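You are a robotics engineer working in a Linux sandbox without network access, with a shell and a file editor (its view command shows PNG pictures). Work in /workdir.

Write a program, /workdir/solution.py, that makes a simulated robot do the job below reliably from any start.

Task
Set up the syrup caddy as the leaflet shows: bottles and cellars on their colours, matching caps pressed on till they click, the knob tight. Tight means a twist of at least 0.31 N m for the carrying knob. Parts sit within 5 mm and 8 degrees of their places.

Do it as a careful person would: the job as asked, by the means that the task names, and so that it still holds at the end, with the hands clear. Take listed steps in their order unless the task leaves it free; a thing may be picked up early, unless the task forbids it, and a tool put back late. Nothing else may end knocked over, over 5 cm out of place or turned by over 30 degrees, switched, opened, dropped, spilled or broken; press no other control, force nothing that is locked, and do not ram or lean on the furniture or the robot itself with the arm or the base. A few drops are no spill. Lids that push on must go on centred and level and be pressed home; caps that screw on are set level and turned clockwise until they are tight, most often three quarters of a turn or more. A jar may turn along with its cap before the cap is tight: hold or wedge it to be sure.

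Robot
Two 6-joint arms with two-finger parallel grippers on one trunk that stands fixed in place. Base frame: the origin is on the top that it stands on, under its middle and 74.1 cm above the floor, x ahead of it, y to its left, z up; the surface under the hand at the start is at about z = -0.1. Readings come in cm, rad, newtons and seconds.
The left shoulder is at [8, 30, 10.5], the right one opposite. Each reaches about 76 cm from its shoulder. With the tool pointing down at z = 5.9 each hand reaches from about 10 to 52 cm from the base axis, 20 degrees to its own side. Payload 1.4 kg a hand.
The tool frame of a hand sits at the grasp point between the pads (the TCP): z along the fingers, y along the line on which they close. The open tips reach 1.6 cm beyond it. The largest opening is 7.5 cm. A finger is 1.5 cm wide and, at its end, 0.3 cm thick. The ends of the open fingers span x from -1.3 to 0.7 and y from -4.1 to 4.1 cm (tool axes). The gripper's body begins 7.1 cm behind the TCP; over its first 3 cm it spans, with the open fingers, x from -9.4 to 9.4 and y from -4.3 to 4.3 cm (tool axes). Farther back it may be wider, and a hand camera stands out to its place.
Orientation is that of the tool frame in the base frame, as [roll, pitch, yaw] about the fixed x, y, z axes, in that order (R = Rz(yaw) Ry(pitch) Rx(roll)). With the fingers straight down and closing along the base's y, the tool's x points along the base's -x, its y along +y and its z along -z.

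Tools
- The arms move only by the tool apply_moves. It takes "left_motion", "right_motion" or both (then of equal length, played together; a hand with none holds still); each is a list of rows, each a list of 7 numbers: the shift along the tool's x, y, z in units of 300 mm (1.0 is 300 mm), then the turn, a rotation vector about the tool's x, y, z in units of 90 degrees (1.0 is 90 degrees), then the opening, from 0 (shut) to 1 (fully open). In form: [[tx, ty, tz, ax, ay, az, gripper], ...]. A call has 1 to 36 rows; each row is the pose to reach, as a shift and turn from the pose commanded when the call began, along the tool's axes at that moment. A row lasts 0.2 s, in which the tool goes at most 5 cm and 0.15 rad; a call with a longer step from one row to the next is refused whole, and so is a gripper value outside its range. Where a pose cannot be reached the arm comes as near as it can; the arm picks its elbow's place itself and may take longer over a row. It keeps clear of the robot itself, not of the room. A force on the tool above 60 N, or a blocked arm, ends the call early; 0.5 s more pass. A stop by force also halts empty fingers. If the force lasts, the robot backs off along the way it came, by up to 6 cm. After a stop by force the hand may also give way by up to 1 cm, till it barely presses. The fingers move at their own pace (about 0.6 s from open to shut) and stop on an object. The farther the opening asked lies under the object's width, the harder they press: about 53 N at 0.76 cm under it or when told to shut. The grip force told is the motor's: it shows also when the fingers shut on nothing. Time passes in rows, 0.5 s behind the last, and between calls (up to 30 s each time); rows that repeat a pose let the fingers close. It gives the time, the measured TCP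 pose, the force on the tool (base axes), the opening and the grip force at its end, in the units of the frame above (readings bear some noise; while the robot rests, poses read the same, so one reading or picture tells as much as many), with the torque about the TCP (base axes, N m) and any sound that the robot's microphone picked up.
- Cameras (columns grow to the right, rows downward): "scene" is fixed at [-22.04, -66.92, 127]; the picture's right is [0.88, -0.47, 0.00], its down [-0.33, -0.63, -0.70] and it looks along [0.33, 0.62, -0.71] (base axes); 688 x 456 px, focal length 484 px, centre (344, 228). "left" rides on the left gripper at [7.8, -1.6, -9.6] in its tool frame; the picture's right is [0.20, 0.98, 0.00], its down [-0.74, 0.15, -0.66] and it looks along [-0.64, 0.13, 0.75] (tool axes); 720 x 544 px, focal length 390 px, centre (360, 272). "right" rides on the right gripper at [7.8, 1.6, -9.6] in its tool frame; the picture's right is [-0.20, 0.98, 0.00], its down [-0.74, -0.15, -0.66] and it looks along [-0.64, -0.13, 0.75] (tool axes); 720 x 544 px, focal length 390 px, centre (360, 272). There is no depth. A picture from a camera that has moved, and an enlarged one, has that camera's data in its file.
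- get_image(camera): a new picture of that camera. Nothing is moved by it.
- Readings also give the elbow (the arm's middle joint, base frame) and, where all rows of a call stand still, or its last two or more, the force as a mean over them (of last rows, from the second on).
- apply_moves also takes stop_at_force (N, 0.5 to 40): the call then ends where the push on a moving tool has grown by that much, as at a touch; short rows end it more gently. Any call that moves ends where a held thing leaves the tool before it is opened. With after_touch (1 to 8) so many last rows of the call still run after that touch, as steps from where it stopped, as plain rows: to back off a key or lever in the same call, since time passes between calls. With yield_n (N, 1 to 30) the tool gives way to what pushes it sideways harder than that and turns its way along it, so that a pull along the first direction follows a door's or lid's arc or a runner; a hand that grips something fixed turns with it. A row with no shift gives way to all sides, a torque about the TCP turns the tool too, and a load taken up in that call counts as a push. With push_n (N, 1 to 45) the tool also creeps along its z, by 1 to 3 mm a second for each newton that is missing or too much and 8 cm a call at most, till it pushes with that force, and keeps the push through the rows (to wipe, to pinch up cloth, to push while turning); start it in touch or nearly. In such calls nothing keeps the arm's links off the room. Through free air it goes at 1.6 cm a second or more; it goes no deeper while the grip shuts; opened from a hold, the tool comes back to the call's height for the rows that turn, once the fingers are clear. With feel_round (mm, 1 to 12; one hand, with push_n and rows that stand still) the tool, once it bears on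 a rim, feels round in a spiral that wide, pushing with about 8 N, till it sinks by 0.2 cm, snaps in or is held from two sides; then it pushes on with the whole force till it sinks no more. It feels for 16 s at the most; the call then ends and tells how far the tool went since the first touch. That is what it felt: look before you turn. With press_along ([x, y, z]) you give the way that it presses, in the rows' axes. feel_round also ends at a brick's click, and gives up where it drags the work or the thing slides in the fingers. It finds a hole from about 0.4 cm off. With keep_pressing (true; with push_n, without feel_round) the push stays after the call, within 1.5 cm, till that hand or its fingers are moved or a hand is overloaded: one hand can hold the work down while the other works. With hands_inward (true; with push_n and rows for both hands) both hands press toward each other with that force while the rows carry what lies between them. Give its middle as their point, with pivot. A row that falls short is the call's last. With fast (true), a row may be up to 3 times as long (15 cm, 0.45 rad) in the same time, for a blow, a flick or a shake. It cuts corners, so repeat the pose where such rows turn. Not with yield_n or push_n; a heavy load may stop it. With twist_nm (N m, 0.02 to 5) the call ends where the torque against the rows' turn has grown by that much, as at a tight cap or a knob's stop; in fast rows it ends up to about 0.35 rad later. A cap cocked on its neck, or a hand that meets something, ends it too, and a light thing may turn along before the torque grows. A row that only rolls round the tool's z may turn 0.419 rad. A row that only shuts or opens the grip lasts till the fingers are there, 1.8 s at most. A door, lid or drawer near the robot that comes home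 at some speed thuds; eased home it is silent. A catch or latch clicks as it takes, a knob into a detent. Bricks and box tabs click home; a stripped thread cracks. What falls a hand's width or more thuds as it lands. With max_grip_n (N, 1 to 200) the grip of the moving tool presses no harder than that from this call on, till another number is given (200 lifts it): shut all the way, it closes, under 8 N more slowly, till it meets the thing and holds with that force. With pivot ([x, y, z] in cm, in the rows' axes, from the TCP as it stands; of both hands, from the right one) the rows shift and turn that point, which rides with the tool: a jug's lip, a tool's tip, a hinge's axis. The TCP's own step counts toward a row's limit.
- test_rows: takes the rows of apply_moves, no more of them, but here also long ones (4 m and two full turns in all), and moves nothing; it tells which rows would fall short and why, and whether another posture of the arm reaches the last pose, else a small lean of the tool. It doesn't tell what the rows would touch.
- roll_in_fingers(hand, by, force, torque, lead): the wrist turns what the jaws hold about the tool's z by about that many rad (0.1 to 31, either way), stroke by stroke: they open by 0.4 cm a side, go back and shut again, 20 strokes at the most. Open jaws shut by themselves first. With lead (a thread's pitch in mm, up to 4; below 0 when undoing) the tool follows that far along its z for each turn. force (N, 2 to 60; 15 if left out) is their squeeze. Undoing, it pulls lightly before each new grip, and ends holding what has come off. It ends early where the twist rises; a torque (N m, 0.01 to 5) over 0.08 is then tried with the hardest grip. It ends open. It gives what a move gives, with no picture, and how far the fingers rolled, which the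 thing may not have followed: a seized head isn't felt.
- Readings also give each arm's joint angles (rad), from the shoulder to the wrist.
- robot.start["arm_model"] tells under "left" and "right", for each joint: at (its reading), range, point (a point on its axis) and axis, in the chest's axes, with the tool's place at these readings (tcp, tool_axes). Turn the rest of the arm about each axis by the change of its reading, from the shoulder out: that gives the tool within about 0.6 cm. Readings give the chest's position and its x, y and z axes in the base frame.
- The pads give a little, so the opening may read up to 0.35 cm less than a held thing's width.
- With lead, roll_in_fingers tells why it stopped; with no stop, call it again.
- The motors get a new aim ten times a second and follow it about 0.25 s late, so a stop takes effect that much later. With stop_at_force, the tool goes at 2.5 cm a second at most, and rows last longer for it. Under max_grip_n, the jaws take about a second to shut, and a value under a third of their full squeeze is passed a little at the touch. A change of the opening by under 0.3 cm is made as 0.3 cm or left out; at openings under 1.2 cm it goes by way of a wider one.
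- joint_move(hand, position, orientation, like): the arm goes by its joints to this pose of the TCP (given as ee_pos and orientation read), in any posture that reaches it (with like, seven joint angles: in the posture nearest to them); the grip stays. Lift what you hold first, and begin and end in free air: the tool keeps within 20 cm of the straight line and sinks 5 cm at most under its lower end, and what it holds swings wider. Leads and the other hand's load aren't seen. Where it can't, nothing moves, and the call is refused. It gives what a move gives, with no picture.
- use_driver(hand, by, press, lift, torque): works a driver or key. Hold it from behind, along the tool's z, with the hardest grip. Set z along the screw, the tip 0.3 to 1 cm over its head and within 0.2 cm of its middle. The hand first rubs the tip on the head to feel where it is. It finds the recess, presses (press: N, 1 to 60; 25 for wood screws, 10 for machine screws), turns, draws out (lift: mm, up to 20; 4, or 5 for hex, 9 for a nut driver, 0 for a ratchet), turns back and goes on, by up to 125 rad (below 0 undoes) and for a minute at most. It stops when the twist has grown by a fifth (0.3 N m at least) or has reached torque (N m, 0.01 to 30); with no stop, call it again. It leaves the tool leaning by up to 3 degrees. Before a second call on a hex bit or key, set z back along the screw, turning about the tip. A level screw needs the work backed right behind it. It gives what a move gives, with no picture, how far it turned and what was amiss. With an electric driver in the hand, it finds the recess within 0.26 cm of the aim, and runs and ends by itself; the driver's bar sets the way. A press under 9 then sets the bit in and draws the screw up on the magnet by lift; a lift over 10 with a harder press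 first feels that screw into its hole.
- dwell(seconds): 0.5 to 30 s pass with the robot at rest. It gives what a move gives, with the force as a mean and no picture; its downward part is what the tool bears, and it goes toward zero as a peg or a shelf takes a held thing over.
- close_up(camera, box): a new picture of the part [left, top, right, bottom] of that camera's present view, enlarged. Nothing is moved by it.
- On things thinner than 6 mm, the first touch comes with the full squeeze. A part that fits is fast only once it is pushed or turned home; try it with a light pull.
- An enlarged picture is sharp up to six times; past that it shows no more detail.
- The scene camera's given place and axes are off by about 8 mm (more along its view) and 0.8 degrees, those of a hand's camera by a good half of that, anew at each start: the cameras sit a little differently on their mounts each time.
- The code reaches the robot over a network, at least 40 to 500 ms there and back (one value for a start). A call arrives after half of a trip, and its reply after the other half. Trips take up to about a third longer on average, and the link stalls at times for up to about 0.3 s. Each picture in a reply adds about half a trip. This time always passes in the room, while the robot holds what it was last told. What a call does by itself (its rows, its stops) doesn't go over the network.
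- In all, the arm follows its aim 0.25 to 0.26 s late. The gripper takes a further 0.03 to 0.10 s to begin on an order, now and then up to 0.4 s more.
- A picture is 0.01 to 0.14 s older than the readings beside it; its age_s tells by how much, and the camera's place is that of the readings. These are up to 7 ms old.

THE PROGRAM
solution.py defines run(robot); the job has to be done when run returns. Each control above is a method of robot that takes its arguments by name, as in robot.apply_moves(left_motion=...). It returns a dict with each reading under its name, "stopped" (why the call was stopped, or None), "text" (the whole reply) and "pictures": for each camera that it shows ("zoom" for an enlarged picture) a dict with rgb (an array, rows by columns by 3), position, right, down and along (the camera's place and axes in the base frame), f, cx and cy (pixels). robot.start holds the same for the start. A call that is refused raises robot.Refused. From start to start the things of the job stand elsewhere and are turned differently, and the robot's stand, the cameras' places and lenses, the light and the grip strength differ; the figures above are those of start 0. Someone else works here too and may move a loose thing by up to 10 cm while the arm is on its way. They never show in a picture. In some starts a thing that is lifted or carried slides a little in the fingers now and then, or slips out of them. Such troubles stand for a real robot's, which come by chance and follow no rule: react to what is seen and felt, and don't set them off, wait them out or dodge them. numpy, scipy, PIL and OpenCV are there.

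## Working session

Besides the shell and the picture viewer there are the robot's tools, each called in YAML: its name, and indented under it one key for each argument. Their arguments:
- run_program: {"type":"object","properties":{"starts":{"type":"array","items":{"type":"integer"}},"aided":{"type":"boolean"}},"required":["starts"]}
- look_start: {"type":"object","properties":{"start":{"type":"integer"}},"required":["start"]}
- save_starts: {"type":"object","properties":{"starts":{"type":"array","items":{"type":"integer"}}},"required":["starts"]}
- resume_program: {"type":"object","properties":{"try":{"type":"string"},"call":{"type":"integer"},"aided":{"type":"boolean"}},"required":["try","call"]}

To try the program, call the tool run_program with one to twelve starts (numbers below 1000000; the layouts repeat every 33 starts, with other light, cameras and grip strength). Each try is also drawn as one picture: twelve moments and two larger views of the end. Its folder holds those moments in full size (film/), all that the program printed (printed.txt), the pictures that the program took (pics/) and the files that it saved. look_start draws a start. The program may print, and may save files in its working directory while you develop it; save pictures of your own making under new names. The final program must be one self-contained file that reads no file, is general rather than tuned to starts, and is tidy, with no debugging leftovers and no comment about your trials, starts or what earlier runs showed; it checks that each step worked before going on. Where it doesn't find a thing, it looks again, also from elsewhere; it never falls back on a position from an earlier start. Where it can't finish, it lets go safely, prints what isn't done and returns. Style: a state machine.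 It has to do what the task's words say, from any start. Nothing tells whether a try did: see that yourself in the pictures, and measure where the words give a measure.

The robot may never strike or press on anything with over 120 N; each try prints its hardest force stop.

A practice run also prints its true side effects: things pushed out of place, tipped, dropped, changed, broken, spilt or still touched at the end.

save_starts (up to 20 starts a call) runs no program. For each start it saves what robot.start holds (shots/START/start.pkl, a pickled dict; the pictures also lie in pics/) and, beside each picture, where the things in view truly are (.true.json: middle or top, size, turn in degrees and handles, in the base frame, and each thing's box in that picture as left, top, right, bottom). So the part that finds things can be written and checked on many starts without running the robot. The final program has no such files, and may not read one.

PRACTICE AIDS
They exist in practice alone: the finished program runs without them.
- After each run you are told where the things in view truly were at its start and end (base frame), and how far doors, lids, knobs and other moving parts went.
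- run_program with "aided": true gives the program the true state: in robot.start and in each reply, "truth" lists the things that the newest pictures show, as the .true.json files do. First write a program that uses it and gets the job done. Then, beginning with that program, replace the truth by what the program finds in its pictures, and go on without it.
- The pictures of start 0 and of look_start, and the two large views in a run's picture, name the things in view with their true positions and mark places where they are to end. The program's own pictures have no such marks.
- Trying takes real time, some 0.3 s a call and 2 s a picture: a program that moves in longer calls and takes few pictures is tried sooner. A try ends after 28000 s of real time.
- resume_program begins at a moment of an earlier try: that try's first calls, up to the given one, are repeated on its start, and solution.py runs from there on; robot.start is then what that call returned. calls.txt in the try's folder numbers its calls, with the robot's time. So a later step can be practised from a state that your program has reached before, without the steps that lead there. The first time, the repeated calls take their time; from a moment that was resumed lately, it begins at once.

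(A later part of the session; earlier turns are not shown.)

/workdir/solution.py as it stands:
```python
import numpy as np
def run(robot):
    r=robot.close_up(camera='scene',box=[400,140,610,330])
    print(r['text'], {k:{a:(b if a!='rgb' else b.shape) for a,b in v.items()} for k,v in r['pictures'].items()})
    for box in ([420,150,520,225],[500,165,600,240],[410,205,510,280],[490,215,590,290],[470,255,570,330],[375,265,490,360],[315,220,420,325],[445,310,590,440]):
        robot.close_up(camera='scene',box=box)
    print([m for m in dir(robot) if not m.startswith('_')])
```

```bash
cd /workdir; ls runs/003_start3 runs/003_start3/pics; cat runs/003_start3/calls.txt; python3 -c "
import cv2,numpy as np,glob
f=sorted(glob.glob('runs/003_start3/pics/*zoom*.png'));print(f)
ims=[cv2.imread(x) for x in f]
cv2.imwrite('pics/l1.png',np.vstack([np.hstack(ims[1:3]),np.hstack(ims[3:5])]))
cv2.imwrite('pics/l2.png',np.vstack([np.hstack(ims[5:7]),np.hstack(ims[7:9])]))
"
```

```text
runs/003_start3:
calls.txt
film
film.png
pics
printed.txt
solution.py

runs/003_start3/pics:
000_left.json
000_left.png
000_right.json
000_right.png
000_scene.json
000_scene.png
001_zoom.json
001_zoom.png
002_zoom.json
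002_zoom.png
003_zoom.json
003_zoom.png
004_zoom.json
004_zoom.png
005_zoom.json
005_zoom.png
006_zoom.json
006_zoom.png
007_zoom.json
007_zoom.png
008_zoom.json
008_zoom.png
009_zoom.json
009_zoom.png
1 0.1 s close_up
2 0.3 s close_up
3 0.4 s close_up
4 0.6 s close_up
5 0.8 s close_up
6 0.9 s close_up
7 1.1 s close_up
8 1.2 s close_up
9 1.4 s close_up
['runs/003_start3/pics/001_zoom.png', 'runs/003_start3/pics/002_zoom.png', 'runs/003_start3/pics/003_zoom.png', 'runs/003_start3/pics/004_zoom.png', 'runs/003_start3/pics/005_zoom.png', 'runs/003_start3/pics/006_zoom.png', 'runs/003_start3/pics/007_zoom.png', 'runs/003_start3/pics/008_zoom.png', 'runs/003_start3/pics/009_zoom.png']
```

View /workdir/pics/l1.png

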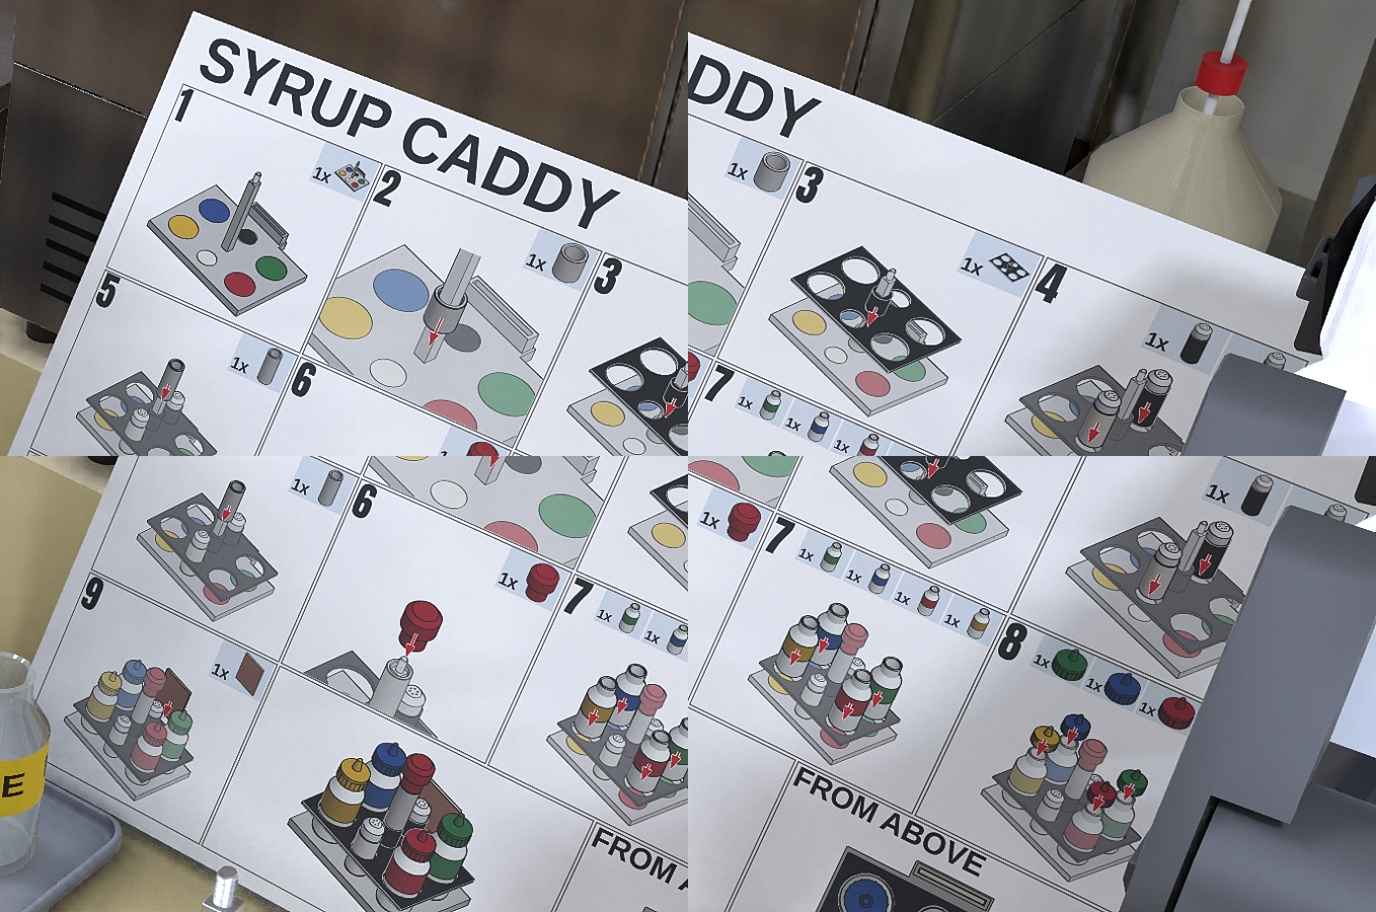

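View /workdir/pics/l2.png

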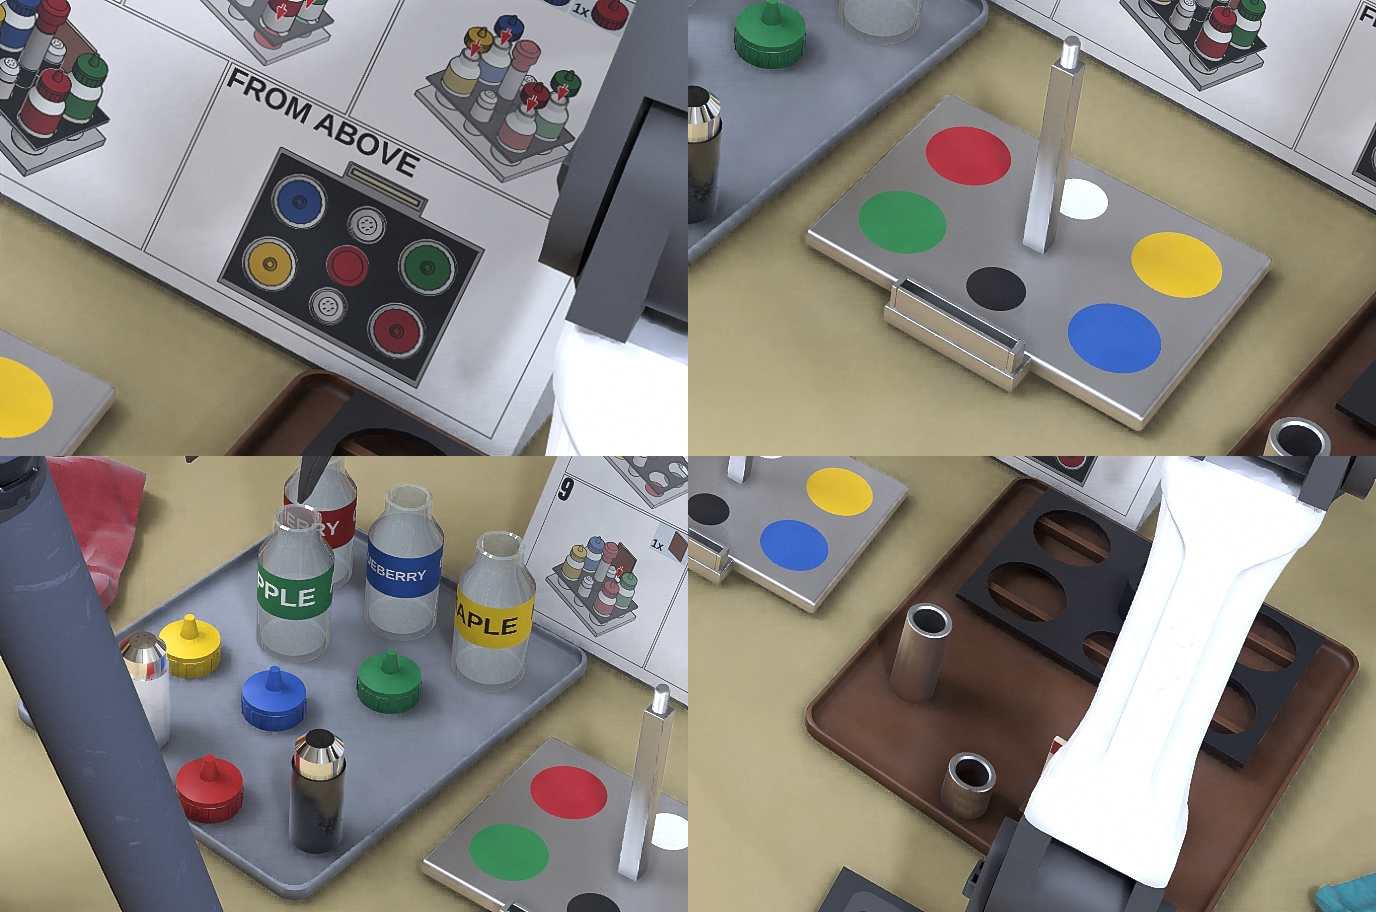

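```bash
cd /workdir; mkdir -p dev; cat > dev/common.py <<'E'
import json,glob,pickle,numpy as np
def truth(s):
    d={}
    for c in ['scene','left','right']:
        for t in json.load(open(f'/workdir/shots/{s}/pics/000_{c}.true.json'))['things']:
            if 'size' in t: d[t['name']]=t
    return d
def start(s): return pickle.load(open(f'/workdir/shots/{s}/start.pkl','rb'))
E
cd dev; python3 - <<'E'
from common import *
import collections
sz=collections.defaultdict(set); keys=set()
for s in range(20):
    d=truth(s)
    for n,t in d.items():
        sz[n].add((tuple(t['size']),t['tilt'])); keys|=set(t)
for n in sz: print(n,sz[n])
print(keys)
import cv2
tiles=[]
for s in range(20):
    d=truth(s)
    im=np.full((300,460,3),255,np.uint8)
    P=lambda x,y:(int(230-y*3.4),int(270-x*4*0.85-20))
    for n,t in d.items():
        c=t['centre'];a=np.radians(t['yaw']);sx,sy=t['size'][:2]
        col={'maple':(0,200,220),'yello':(0,200,220),'cherr':(0,0,255),'red p':(0,0,255),'blueb':(255,0,0),'blue ':(255,0,0),'apple':(0,160,0),'green':(0,160,0),'carry':(200,0,200)}.get(n[:5],(0,0,0))
        if sx==sy: cv2.circle(im,P(*c[:2]),int(sx/2*3.4),col,1 if 'cap' not in n else -1,cv2.LINE_AA)
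        else:
            pts=[P(c[0]+np.cos(a)*u*sx/2-np.sin(a)*v*sy/2,c[1]+np.sin(a)*u*sx/2+np.cos(a)*v*sy/2) for u,v in((1,1),(1,-1),(-1,-1),(-1,1))]
            cv2.polylines(im,[np.array(pts)],True,col,1,cv2.LINE_AA)
            if 'base' in n: cv2.line(im,P(*c[:2]),P(c[0]-np.sin(a)*8,c[1]+np.cos(a)*8),(0,0,255),1)
    for y in(30,-30):
        cv2.circle(im,P(6,y),4,(0,0,0),-1); cv2.circle(im,P(6,y),int(43*3.4),(200,200,200),1)
    cv2.putText(im,f'{s} z0={d["syrup caddy base"]["foot_top_z"][0]}',(5,20),0,.6,(0,0,0));cv2.rectangle(im,(0,0),(459,299),(0,0,0))
    tiles.append(im)
cv2.imwrite('../pics/lay.png',np.vstack([np.hstack(tiles[i:i+4]) for i in range(0,20,4)]))
E
```

```text
syrup caddy base {((19.0, 15.2, 14.5), 0)}
maple syrup bottle {((4.6, 4.6, 9.6), 0)}
cherry syrup bottle {((4.6, 4.6, 9.6), 0)}
blueberry syrup bottle {((4.6, 4.6, 9.6), 0)}
apple syrup bottle {((4.6, 4.6, 9.6), 0)}
small salt cellar {((3.0, 3.0, 7.4), 0)}
small pepper cellar {((3.0, 3.0, 7.4), 0)}
guide plate {((18.4, 12.6, 3.2), 4), ((18.4, 12.6, 3.2), 0)}
hotcake sign {((6.0, 0.4, 7.5), 0)}
yellow pour cap {((3.8, 3.8, 3.3), 0)}
red pour cap {((3.8, 3.8, 3.3), 0)}
blue pour cap {((3.8, 3.8, 3.3), 0)}
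green pour cap {((3.8, 3.8, 3.3), 0)}
carrying knob {((3.6, 3.6, 3.9), 0)}
grey drying tray {((23.0, 28.0, 1.1), 0)}
brown drying tray {((23.0, 28.0, 1.6), 0)}
short spacer {((2.6, 2.6, 2.6), 0)}
long spacer {((2.6, 2.6, 6.1), 0)}
{'yaw', 'centre', 'name', 'tilt', 'box', 'foot_top_z', 'size'}
```

View /workdir/pics/lay.png

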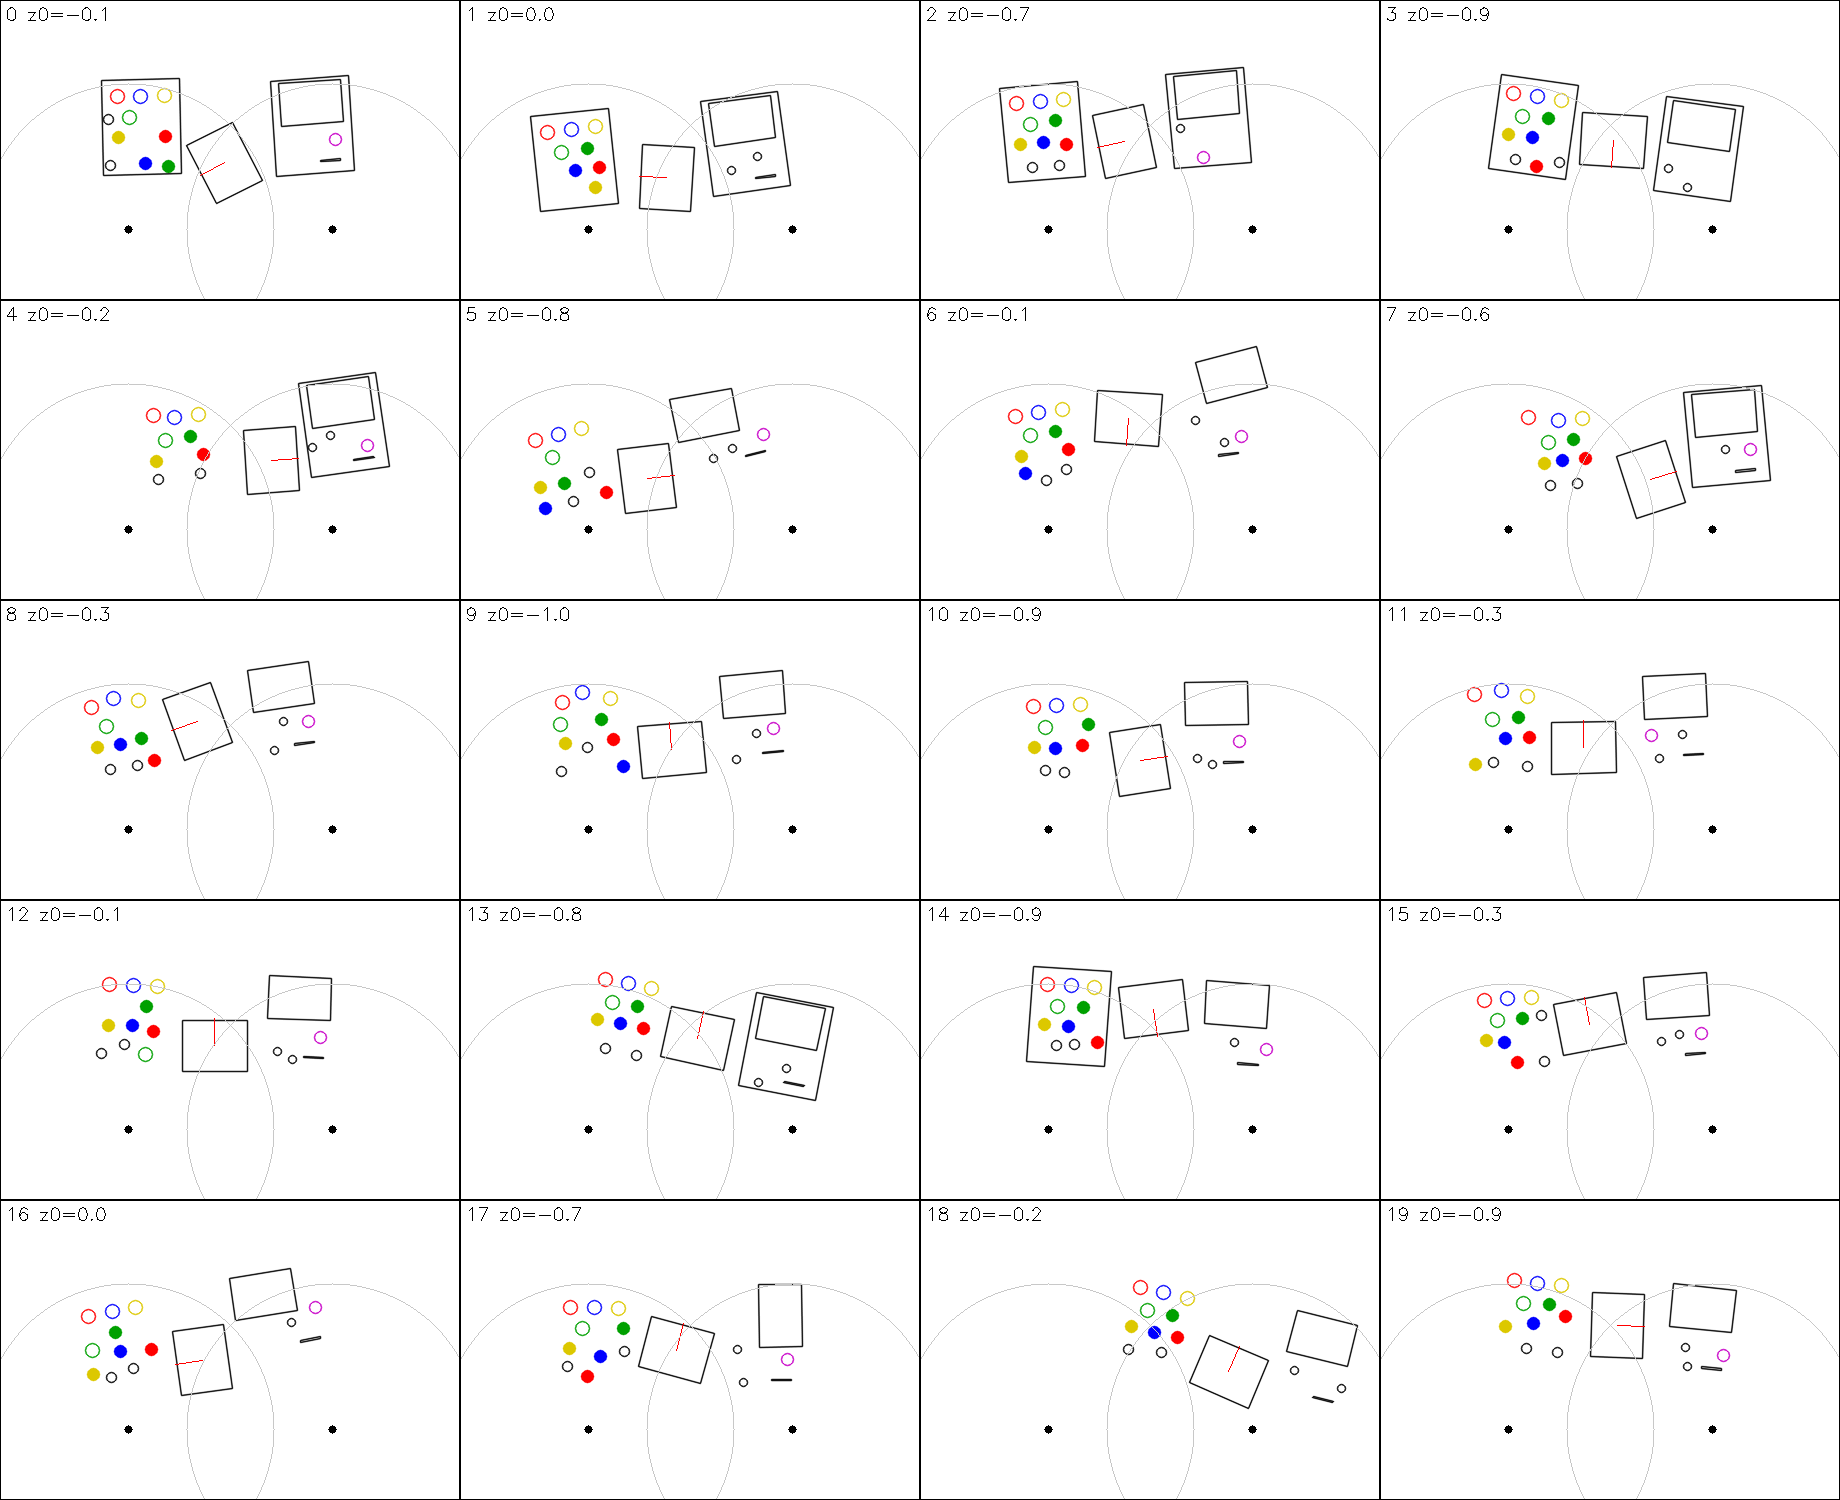

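```bash
cd /workdir; cat > dev/kin.py <<'E'
import numpy as np
from scipy.spatial.transform import Rotation as Rot
def unit(v):
    v=np.asarray(v,float); return v/np.linalg.norm(v)
def rot(v): return Rot.from_rotvec(v).as_matrix()
def rotvec(R): return Rot.from_matrix(R).as_rotvec()
def pose(R=None,p=(0,0,0)):
    T=np.eye(4); T[:3,3]=p
    if R is not None: T[:3,:3]=R
    return T
def inv(T): return pose(T[:3,:3].T,-T[:3,:3].T@T[:3,3])
def read_pose(r,h): return pose(Rot.from_euler('xyz',r[h+'_orientation']).as_matrix(),r[h+'_ee_pos'])
DOWN=np.diag([-1.,1,-1])
def Rz(a): return rot([0,0,a])
def tool_R(yaw,tilt=0,side=0):
    return Rz(yaw)@rot([0,-tilt,0])@DOWN@rot([side,0,0])
class Kin:
    J=[0,1,3,4,5,6]
    def __init__(s,start,h):
        m=start['arm_model'][h]; c=np.array(start['chest position'])
        s.q0=np.array(m['at'])[s.J]; s.rng=np.array(m['range'])[s.J]
        s.pt=np.array(m['point'])[s.J]+c; s.ax=np.array([unit(m['axis'][j]) for j in s.J])
        U,_,V=np.linalg.svd(np.array(m['tool_axes']).T)
        s.T0=pose(U@V,np.array(m['tcp'])+c)
    def chain(s,q):
        T=np.eye(4); out=[]
        for i in range(6):
            R=rot(s.ax[i]*(q[i]-s.q0[i])); T=T@pose(R,s.pt[i]-R@s.pt[i]); out.append(T)
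        return out
    def fk(s,q): return s.chain(q)[-1]@s.T0
    def jac(s,q):
        ch=s.chain(q); T=ch[-1]@s.T0; Jm=np.zeros((6,6))
        for i in range(6):
            a=ch[i][:3,:3]@s.ax[i]; p=ch[i][:3,:3]@s.pt[i]+ch[i][:3,3]
            Jm[:3,i]=np.cross(a,T[:3,3]-p); Jm[3:,i]=a
        return T,Jm
    def ik(s,G,q):
        q=np.array(q,float); W=np.diag([1,1,1,20,20,20.])
        for it in range(60):
            T,Jm=s.jac(q); e=W@np.r_[G[:3,3]-T[:3,3],rotvec(G[:3,:3]@T[:3,:3].T)]
            if np.linalg.norm(e)<1e-3: return q
            A=W@Jm; d=np.linalg.solve(A.T@A+.5*np.eye(6),A.T@e)
            q=np.clip(q+d*min(1,.3/np.abs(d).max()),s.rng[:,0],s.rng[:,1])
        return None
E
cat > dev/probe1.py <<'E'
import time,pickle
def run(robot):
    st=robot.start; K={h:Kin(st,h) for h in('left','right')}
    cur=dict(st); log=[]
    cmd={h:read_pose(st,h) for h in K}
    def go(h,G,grip=1,**kw):
        q0=np.array(cur[h+'_joint angles'])[Kin.J]; q0=K[h].ik(cmd[h],q0); q1=K[h].ik(G,q0)
        if q1 is None: print('no ik'); return
        n=1
        while True:
            Ts=[cmd[h]]+[K[h].fk(q0+(q1-q0)*(i+1)/n) for i in range(n)]
            D=[inv(a)@b for a,b in zip(Ts,Ts[1:])]
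            if max(np.linalg.norm(d[:3,3]) for d in D)<4 and max(np.linalg.norm(rotvec(d[:3,:3])) for d in D)<.14: break
            n+=1
        rows=[]
        for T in Ts[1:]:
            d=inv(cmd[h])@T; rows.append([*map(float,d[:3,3]/30),*map(float,rotvec(d[:3,:3])/(np.pi/2)),grip])
        t=time.time(); r=robot.apply_moves(**{h+'_motion':rows},**kw); cur.update(r); cmd[h]=Ts[-1]
        M=read_pose(r,h); F=K[h].fk(np.array(r[h+'_joint angles'])[Kin.J])
        print(h,n,'wall %.1f'%(time.time()-t),'t',r['t'],'err',(M[:3,3]-G[:3,3]).round(2),np.degrees(rotvec(M[:3,:3]@G[:3,:3].T)).round(1),'fk-read',(F[:3,3]-M[:3,3]).round(2),list(r['pictures']),r['stopped'],r[h+'_force'])
        return r
    def zoom(h):
        c=st['pictures']['scene']; p=read_pose(cur,h)@[0,0,-8,1]; d=p[:3]-c['position']
        u=c['cx']+c['f']*(d@c['right'])/(d@c['along']); v=c['cy']+c['f']*(d@c['down'])/(d@c['along']); w=c['f']*22/(d@c['along'])
        t=time.time(); r=robot.close_up(camera='scene',box=[int(u-w),int(v-w*.66),int(u+w),int(v+w*.66)]); print('zoom wall %.1f'%(time.time()-t))
        log.append((dict((k,v) for k,v in cur.items() if k!='pictures'),r['pictures']['zoom']))
    r=go('right',pose(tool_R(0),[36,-30,22])); print(r['text']); print(r.keys()); print(r.get('truth'))
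    for yaw in(-110,-80,-50,-20,10,40,70,100):
        go('right',pose(tool_R(np.radians(yaw)),[34,-30,22]),grip=1 if yaw<30 else .4); zoom('right')
    for yaw,tilt in((50,40),(-40,40),(-40,80),(0,80)):
        go('right',pose(tool_R(np.radians(yaw),np.radians(tilt)),[36,-30,26]),grip=.4); zoom('right')
    pickle.dump(log,open('grip.pkl','wb'))
E
cat dev/kin.py dev/probe1.py > solution.py
```

```text
(no output)
```

run_program:
  starts: [4]
  aided: true

```text
start 4: the program crashed; ended at 0 s after 0 calls; force stops 0; side effects: none; picture: runs/004_start4/film.png
truly, at the start (base frame, cm): syrup caddy base middle [26.3, -12.2, 7.1], turned -176.0 degrees; maple syrup bottle middle [39.9, 9.4, 5.0], turned -82.0 degrees; cherry syrup bottle middle [39.7, 22.6, 5.0], turned -79.0 degrees; blueberry syrup bottle middle [38.9, 16.3, 5.0], turned -82.0 degrees; apple syrup bottle middle [32.2, 18.9, 5.0], turned -82.0 degrees; small salt cellar middle [20.7, 20.9, 3.9], turned 113.0 degrees; small pepper cellar middle [22.5, 8.7, 3.9], turned -63.0 degrees; guide plate middle [43.4, -32.5, 2.7], turned -82.0 degrees; short spacer middle [30.1, -24.4, 1.5], turned 32.0 degrees; long spacer middle [33.6, -29.6, 3.3], turned -102.0 degrees; hotcake sign middle [26.9, -39.4, 4.0], turned -82.0 degrees; yellow pour cap middle [26.1, 21.6, 1.9], turned -82.0 degrees; red pour cap middle [28.0, 7.7, 1.9], turned -82.0 degrees; green pour cap middle [33.5, 11.5, 1.9], turned -82.0 degrees; carrying knob middle [30.8, -40.5, 2.2], turned -3.0 degrees; brown drying tray middle [36.7, -33.5, 0.6], turned -82.0 degrees
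truly, at the end (base frame, cm): syrup caddy base middle [26.3, -12.2, 7.1], turned -176.0 degrees; maple syrup bottle middle [39.9, 9.4, 5.0], turned -82.0 degrees; cherry syrup bottle middle [39.7, 22.6, 5.0], turned -79.0 degrees; blueberry syrup bottle middle [38.9, 16.3, 5.0], turned -82.0 degrees; apple syrup bottle middle [32.2, 18.9, 5.0], turned -82.0 degrees; small salt cellar middle [20.7, 20.9, 3.9], turned 113.0 degrees; small pepper cellar middle [22.5, 8.7, 3.9], turned -63.0 degrees; guide plate middle [43.4, -32.5, 2.7], turned -82.0 degrees; short spacer middle [30.1, -24.4, 1.5], turned 32.0 degrees; long spacer middle [33.6, -29.6, 3.3], turned -102.0 degrees; hotcake sign middle [26.9, -39.4, 4.0], turned -82.0 degrees; yellow pour cap middle [26.1, 21.6, 1.9], turned -82.0 degrees; red pour cap middle [28.0, 7.7, 1.9], turned -82.0 degrees; green pour cap middle [33.5, 11.5, 1.9], turned -82.0 degrees; carrying knob middle [30.8, -40.5, 2.2], turned -3.0 degrees; brown drying tray middle [36.7, -33.5, 0.6], turned -82.0 degrees
no ik
Traceback (most recent call last):
  File "solution.py", line 71, in run
    r=go('right',pose(tool_R(0),[36,-30,22])); print(r['text']); print(r.keys()); print(r.get('truth'))
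                                                     ~^^^^^^^^
TypeError: 'NoneType' object is not subscriptable
```

```bash
cd /workdir; ls runs runs/*start4; cut -c1-1500 runs/*start4/printed.txt
```

```text
runs:
002_start1
003_start3
004_start4

runs/004_start4:
film
film.png
pics
printed.txt
solution.py
no ik
Traceback (most recent call last):
  File "solution.py", line 71, in run
    r=go('right',pose(tool_R(0),[36,-30,22])); print(r['text']); print(r.keys()); print(r.get('truth'))
                                                     ~^^^^^^^^
TypeError: 'NoneType' object is not subscriptable
```

```bash
cd /workdir/dev; ls; cat > ws.py <<'E'
from common import *
from kin import *
st=start(0); K=Kin(st,'right')
print(K.pt,K.ax,K.T0)
# canonical zero
q=K.q0.copy()
for yaw in (0,60,90,110):
  print('roll yaw',yaw,' min radial tilt (deg) needed; rows z, cols r')
  print('    ',*['%4d'%r for r in range(12,62,3)])
  for z in (2,5,8,11,14,17,20,23,26,30):
    row=[]
    for r in range(12,62,3):
        ok='   -'
        for t in range(0,70,3):
            R=rot([0,-np.radians(t),0])@tool_R(np.radians(yaw))
            s=K.ik(pose(R,[6+r,-30,z]),K.q0)
            if s is not None and s[2]>0.25: ok='%4d'%t; break
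        row.append(ok)
    print('%4d'%z,*row)
E
time python3 ws.py
```

```text
common.py
kin.py
probe1.py
[[  6.   -30.01   6.42]
 [  8.   -29.99  10.51]
 [ 19.72 -29.91  34.17]
 [ 44.82 -29.72  36.65]
 [ 48.62 -29.7   29.17]
 [ 44.6  -29.71  25.72]] [[ 0.          0.          1.        ]
 [-0.00729981  0.99997336  0.        ]
 [-0.00729981  0.99997336  0.        ]
 [-0.00729981  0.99997336  0.        ]
 [-0.99976322 -0.00729973  0.02049925]
 [-0.02049947  0.00559986 -0.99977418]] [[-9.99788659e-01 -1.49239980e-03 -2.05039257e-02  3.99300000e+01]
 [-1.60720643e-03  9.99983118e-01  5.58391419e-03 -2.96400000e+01]
 [ 2.04952462e-02  5.61568812e-03 -9.99774179e-01  1.27100000e+01]
 [ 0.00000000e+00  0.00000000e+00  0.00000000e+00  1.00000000e+00]]
roll yaw 0  min radial tilt (deg) needed; rows z, cols r
       12   15   18   21   24   27   30   33   36   39   42   45   48   51   54   57   60
   2    0    0    0    0    0    0    0    0    0    0    0    0    6   12   18   24   33
   5    0    0    0    0    0    0    0    0    0    0    0    0    6   15   21   27   33
   8    0    0    0    0    0    0    0    0    0    0    0    6   12   18   24   30   36
  11    0    0    0    0    0    0    0    0    0    0    3    9   15   21   27   33   39
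  14    0    0    0    0    0    0    0    0    0    6    9   12   18   24   30   36   42
  17    6    3    0    0    0    0    3    3    6    9   12   18   21   27   33   39   45
  20   18   12    9    6    6    6    9    9   12   15   18   21   27   33   39   45   51
  23   27   21   18   15   15   15   15   15   18   21   24   27   33   39   42   48   54
  26   36   30   27   24   21   21   21   21   24   27   30   33   36   42   48   54   57
  30   45   39   36   33   30   30   30   30   33   33   36   39   45   51   54   60   66
roll yaw 60  min radial tilt (deg) needed; rows z, cols r
       12   15   18   21   24   27   30   33   36   39   42   45   48   51   54   57   60
   2    0    0    0    0    0    0    0    0    0    0    0    0    0    6   15   21   27
   5    0    0    0    0    0    0    0    0    0    0    0    0    3    9   15   24   30
   8    0    0    0    0    0    0    0    0    0    0    0    0    6   12   18   24   33
  11    0    0    0    0    0    0    0    0    0    0    0    6    9   15   21   27   36
  14    0    0    0    0    0    0    0    0    0    3    6    9   15   18   24   33   39
  17    9    3    0    0    0    0    0    3    6    6    9   15   18   24   30   36   42
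  20   21   15    9    9    6    6    6    9    9   12   15   18   24   27   33   39   45
  23   36   24   18   15   15   12   15   15   15   18   21   24   27   33   39   45   48
  26    -   33   27   24   21   21   21   21   21   24   27   30   33   39   42   48   54
  30   69   42   36   33   30   30   27   27   30   30   33   36   39   45   51   54   60
roll yaw 90  min radial tilt (deg) needed; rows z, cols r
       12   15   18   21   24   27   30   33   36   39   42   45   48   51   54   57   60
   2    0    0    0    0    0    0    0    0    0    0    0    0    0    3    9   15   21
   5    0    0    0    0    0    0    0    0    0    0    0    0    0    6   12   18   24
   8    0    0    0    0    0    0    0    0    0    0    0    0    3    9   15   21   27
  11    0    0    0    0    0    0    0    0    0    0    0    3    6   12   18   24   30
  14    0    0    0    0    0    0    0    0    0    0    3    6    9   15   21   27   33
  17   15    6    3    0    0    0    0    0    3    6    9   12   15   18   24   30   36
  20    -   18   12    9    6    6    6    6    9    9   12   15   18   24   27   33   39
  23    -   27   21   15   15   12   12   12   15   15   18   21   24   27   33   39   45
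  26    -   36   27   24   21   18   18   18   18   21   24   24   27   33   39   42   48
  30    -    -   36   33   30   27   27   27   27   27   30   33   36   39   45   48   54
roll yaw 110  min radial tilt (deg) needed; rows z, cols r
       12   15   18   21   24   27   30   33   36   39   42   45   48   51   54   57   60
   2    0    0    0    0    0    0    0    0    0    0    0    0    0    0    6   12   18
   5    0    0    0    0    0    0    0    0    0    0    0    0    0    3    6   15   21
   8    0    0    0    0    0    0    0    0    0    0    0    0    0    6    9   18   24
  11    0    0    0    0    0    0    0    0    0    0    0    0    3    9   12   21   27
  14    6    0    0    0    0    0    0    0    0    0    3    6    9   12   18   24   30
  17   21    9    3    0    0    0    0    0    3    3    6    9   12   15   21   27   33
  20    -   18   12    9    6    6    6    6    6    9   12   12   15   21   24   30   36
  23    -   30   21   18   15   12   12   12   12   15   15   18   21   24   30   36   42
  26    -    -   27   24   21   18   18   18   18   18   21   24   27   30   33   39   45
  30    -    -   36   33   30   27   27   24   24   27   27   30   33   36   42   45   51
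real	0m48.694s
user	0m48.758s
sys	0m0.044s
```

```bash
cd /workdir; sed -i 's/\[36,-30,22\]/[34,-30,14]/; s/\[34,-30,22\]/[32,-30,14]/; s/for yaw,tilt in((50,40),(-40,40),(-40,80),(0,80))/for yaw,tilt in((50,45),(-40,45),(-40,80),(0,80))/; s/\[36,-30,26\]/[42,-30,26]/' dev/probe1.py; cat dev/kin.py dev/probe1.py > solution.py
```

```text
(no output)
```

run_program:
  starts: [4]
  aided: true

```text
start 4: the program ran to its end; ended at 25 s after 25 calls; force stops 0; side effects: none; picture: runs/005_start4/film.png
truly, at the start (base frame, cm): syrup caddy base middle [26.3, -12.2, 7.1], turned -176.0 degrees; maple syrup bottle middle [39.9, 9.4, 5.0], turned -82.0 degrees; cherry syrup bottle middle [39.7, 22.6, 5.0], turned -79.0 degrees; blueberry syrup bottle middle [38.9, 16.3, 5.0], turned -82.0 degrees; apple syrup bottle middle [32.2, 18.9, 5.0], turned -82.0 degrees; small salt cellar middle [20.7, 20.9, 3.9], turned 113.0 degrees; small pepper cellar middle [22.5, 8.7, 3.9], turned -63.0 degrees; guide plate middle [43.4, -32.5, 2.7], turned -82.0 degrees; short spacer middle [30.1, -24.4, 1.5], turned 32.0 degrees; long spacer middle [33.6, -29.6, 3.3], turned -102.0 degrees; hotcake sign middle [26.9, -39.4, 4.0], turned -82.0 degrees; yellow pour cap middle [26.1, 21.6, 1.9], turned -82.0 degrees; red pour cap middle [28.0, 7.7, 1.9], turned -82.0 degrees; green pour cap middle [33.5, 11.5, 1.9], turned -82.0 degrees; carrying knob middle [30.8, -40.5, 2.2], turned -3.0 degrees; brown drying tray middle [36.7, -33.5, 0.6], turned -82.0 degrees
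truly, at the end (base frame, cm): syrup caddy base middle [26.3, -12.2, 7.1], turned -176.0 degrees; cherry syrup bottle middle [39.7, 22.6, 5.0], turned -79.0 degrees; blueberry syrup bottle middle [38.9, 16.3, 5.0], turned -82.0 degrees; apple syrup bottle middle [32.2, 18.9, 5.0], turned -82.0 degrees; small salt cellar middle [20.7, 20.9, 3.9], turned 113.0 degrees; small pepper cellar middle [22.5, 8.7, 3.9], turned -63.0 degrees; guide plate middle [43.4, -32.5, 2.7], turned -82.0 degrees; short spacer middle [30.1, -24.4, 1.5], turned 32.0 degrees; long spacer middle [33.6, -29.6, 3.3], turned -102.0 degrees; hotcake sign middle [26.9, -39.4, 4.0], turned -82.0 degrees; yellow pour cap middle [26.1, 21.6, 1.9], turned -82.0 degrees; red pour cap middle [28.0, 7.7, 1.9], turned -82.0 degrees; carrying knob middle [30.8, -40.5, 2.2], turned -3.0 degrees; grey drying tray middle [30.0, 15.1, 0.4], turned -82.0 degrees; red napkin middle [20.9, 41.1, 1.2], its own corners [[16.9, 43.4, -0.1], [14.2, 34.3, 1.1], [21.0, 26.6, 0.0], [31.3, 50.4, -0.1]], 37% lying open; brown drying tray middle [36.7, -33.5, 0.6], turned -82.0 degrees
name': 'long spacer', 'centre': [33.6, -29.6, 3.3], 'size': [2.6, 2.6, 6.1], 'yaw': -102.0, 'tilt': 0, 'foot_top_z': [0.2, 6.3]}, {'name': 'hotcake sign', 'centre': [26.9, -39.4, 4.0], 'size': [6.0, 0.4, 7.5], 'yaw': -82.0, 'tilt': 0, 'foot_top_z': [0.2, 7.7]}, {'name': 'yellow pour cap', 'centre': [26.1, 21.6, 1.9], 'size': [3.8, 3.8, 3.3], 'yaw': -82.0, 'tilt': 0, 'foot_top_z': [0.2, 3.5]}, {'name': 'red pour cap', 'centre': [28.0, 7.7, 1.9], 'size': [3.8, 3.8, 3.3], 'yaw': -82.0, 'tilt': 0, 'foot_top_z': [0.2, 3.5]}, {'name': 'green pour cap', 'centre': [33.5, 11.5, 1.9], 'size': [3.8, 3.8, 3.3], 'yaw': -82.0, 'tilt': 0, 'foot_top_z': [0.2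, 3.5]}, {'name': 'carrying knob', 'centre': [30.8, -40.5, 2.2], 'size': [3.6, 3.6, 3.9], 'yaw': -3.0, 'tilt': 0, 'foot_top_z': [0.2, 4.1]}, {'name': 'brown drying tray', 'centre': [36.7, -33.5, 0.6], 'size': [23.0, 28.0, 1.6], 'yaw': -82.0, 'tilt': 0, 'foot_top_z': [-0.2, 1.4]}]
right 14 wall 2.3 t 4.4 err [0.14 0.14 0.  ] [-0.2  0.   0.6] fk-read [-0.05  0.01 -0.01] [] None [0.7, 0.5, 0.2]
zoom wall 0.7
right 4 wall 1.0 t 5.9 err [-0.26  0.07 -0.03] [-0.1  0.2 -0.4] fk-read [-0.03 -0.   -0.01] [] None [-0.6, 0.1, -1.2]
zoom wall 0.7
right 4 wall 1.0 t 7.4 err [-0.13 -0.02 -0.03] [-0.   0.2 -0.5] fk-read [-0.03 -0.04 -0.01] [] None [-0.6, -0.6, -0.6]
zoom wall 0.6
right 4 wall 1.0 t 8.9 err [-0.1  -0.02  0.  ] [-0.   0.1 -0.6] fk-read [-0.02  0.01 -0.01] [] None [-1.1, 0.0, -1.1]
zoom wall 0.6
right 4 wall 1.0 t 10.4 err [-0.07 -0.16  0.  ] [ 0.   0.  -0.5] fk-read [-0.01  0.01  0.01] [] None [-0.1, -0.2, 0.9]
zoom wall 0.6
right 4 wall 1.0 t 11.9 err [ 0.1  -0.09 -0.02] [-0.1  0.2 -0.5] fk-read [-0.05 -0.01  0.01] [] None [1.1, -0.4, -0.6]
zoom wall 0.8
right 4 wall 1.1 t 13.4 err [ 0.06 -0.04 -0.04] [-0.1  0.1 -0.4] fk-read [-0.06 -0.03  0.01] [] None [1.7, -0.7, 0.4]
zoom wall 0.6
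right 4 wall 1.1 t 15.0 err [ 0.13 -0.05 -0.02] [-0.   0.  -0.4] fk-read [ 0.01  0.02 -0.  ] [] None [1.6, 0.2, 1.2]
zoom wall 0.6
right 10 wall 2.0 t 17.7 err [-0.04  0.01 -0.09] [-0.5  0.   0.4] fk-read [-0.01  0.    0.01] [] None [0.5, 0.3, 0.7]
zoom wall 0.7
right 13 wall 2.3 t 21.0 err [-0.03 -0.03 -0.09] [0.3 0.3 0.3] fk-read [ 0.   -0.    0.03] [] None [1.0, -0.7, 1.8]
zoom wall 0.6
right 6 wall 1.3 t 22.9 err [0.22 0.04 0.  ] [ 0.3 -0.   0.2] fk-read [0.01 0.01 0.04] [] None [1.3, 0.5, 0.8]
zoom wall 0.7
right 6 wall 1.3 t 24.8 err [0.04 0.04 0.03] [-0.   0.1 -0.3] fk-read [-0.02 -0.01  0.01] [] None [1.5, 0.4, 0.7]
zoom wall 0.6
```

```bash
cd /workdir; ls runs runs/005*/ runs/005*/pics
```

```text
runs:
002_start1
003_start3
004_start4
005_start4

runs/005_start4/:
calls.txt
film
film.png
grip.pkl
pics
printed.txt
solution.py

runs/005_start4/pics:
000_left.json
000_left.png
000_right.json
000_right.png
000_scene.json
000_scene.png
003_zoom.json
003_zoom.png
006_zoom.json
006_zoom.png
008_zoom.json
008_zoom.png
010_zoom.json
010_zoom.png
012_zoom.json
012_zoom.png
015_zoom.json
015_zoom.png
017_zoom.json
017_zoom.png
019_zoom.json
019_zoom.png
022_zoom.json
022_zoom.png
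024_zoom.json
024_zoom.png
027_zoom.json
027_zoom.png
029_zoom.json
029_zoom.png
```

```bash
cd /workdir; head -c 1500 runs/005*/printed.txt; cat > dev/mont.py <<'E'
import sys,cv2,numpy as np
def mont(ims,cols,w=None):
    if w: ims=[cv2.resize(i,(w,int(i.shape[0]*w/i.shape[1])),interpolation=cv2.INTER_AREA) for i in ims]
    H=max(i.shape[0] for i in ims);W=max(i.shape[1] for i in ims)
    ims=[np.pad(i,((0,H-i.shape[0]),(0,W-i.shape[1]),(0,0))) for i in ims]
    while len(ims)%cols: ims.append(np.zeros_like(ims[0]))
    return np.vstack([np.hstack(ims[i:i+cols]) for i in range(0,len(ims),cols)])
if __name__=='__main__':
    out,cols,w=sys.argv[1],int(sys.argv[2]),int(sys.argv[3])
    ims=[]
    for f in sys.argv[4:]:
        i=cv2.imread(f); cv2.putText(i,f.split('/')[-1][:-4],(4,18),0,.6,(0,255,255),2); ims.append(i)
    cv2.imwrite(out,mont(ims,cols,w))
E
python3 dev/mont.py pics/m.png 3 560 runs/005*/pics/*zoom.png
```

```text
right 2 wall 0.7 t 1.0 err [ 0.11  0.17 -0.06] [ 0.1  0.1 -0.1] fk-read [-0.04 -0.03  0.01] [] None [2.4, 0.0, 1.6]
t: 1.0
left_ee_pos: [39.67, 29.64, 11.62]
left_orientation: [-3.138, -0.014, 3.14]
left_force: [-0.4, 0.9, 0.3]
left_ft_torque: [0.0, -0.01, 0.01]
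left_gripper_width: 7.49
left_grasp_force: 0.0
left_joint angles: [0.009, 0.438, 0.0, 1.326, 1.391, 1.567, 0.007]
left_elbow: [19.21, 29.89, 34.41]
right_ee_pos: [34.11, -29.83, 13.94]
right_orientation: [3.14, -0.002, 3.14]
right_force: [2.4, 0.0, 1.6]
right_ft_torque: [-0.03, 0.0, -0.02]
right_gripper_width: 7.49
right_grasp_force: 0.1
right_joint angles: [0.003, 0.206, 0.0, 1.541, 1.398, 1.569, 0.005]
right_elbow: [13.4, -30.01, 36.29]
right joints allow a turn about the tool's z of: [2.094, -2.094]
chest position: [-0.01, 0.01, 10.51]
chest axes: [[1.0, 0.0, 0.0], [0.0, 1.0, 0.0], [0.0, 0.0, 1.0]]
dict_keys(['stopped', 'text', 't', 'left_ee_pos', 'left_orientation', 'left_force', 'left_ft_torque', 'left_gripper_width', 'left_grasp_force', 'left_joint angles', 'left_elbow', 'right_ee_pos', 'right_orientation', 'right_force', 'right_ft_torque', 'right_gripper_width', 'right_grasp_force', 'right_joint angles', 'right_elbow', "right joints allow a turn about the tool's z of", 'chest position', 'chest axes', 'truth', 'pictures'])
[{'name': 'syrup caddy base', 'centre': [26.3, -12.2, 7.1], 'size': [19.0, 15.2, 14.5], 'yaw': -176.0, 'tilt': 0, 'foot_top_z': [-0.2, 14.3]}, {'name': 'maple syrup bottle', 'centre': [39.9, 9
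```

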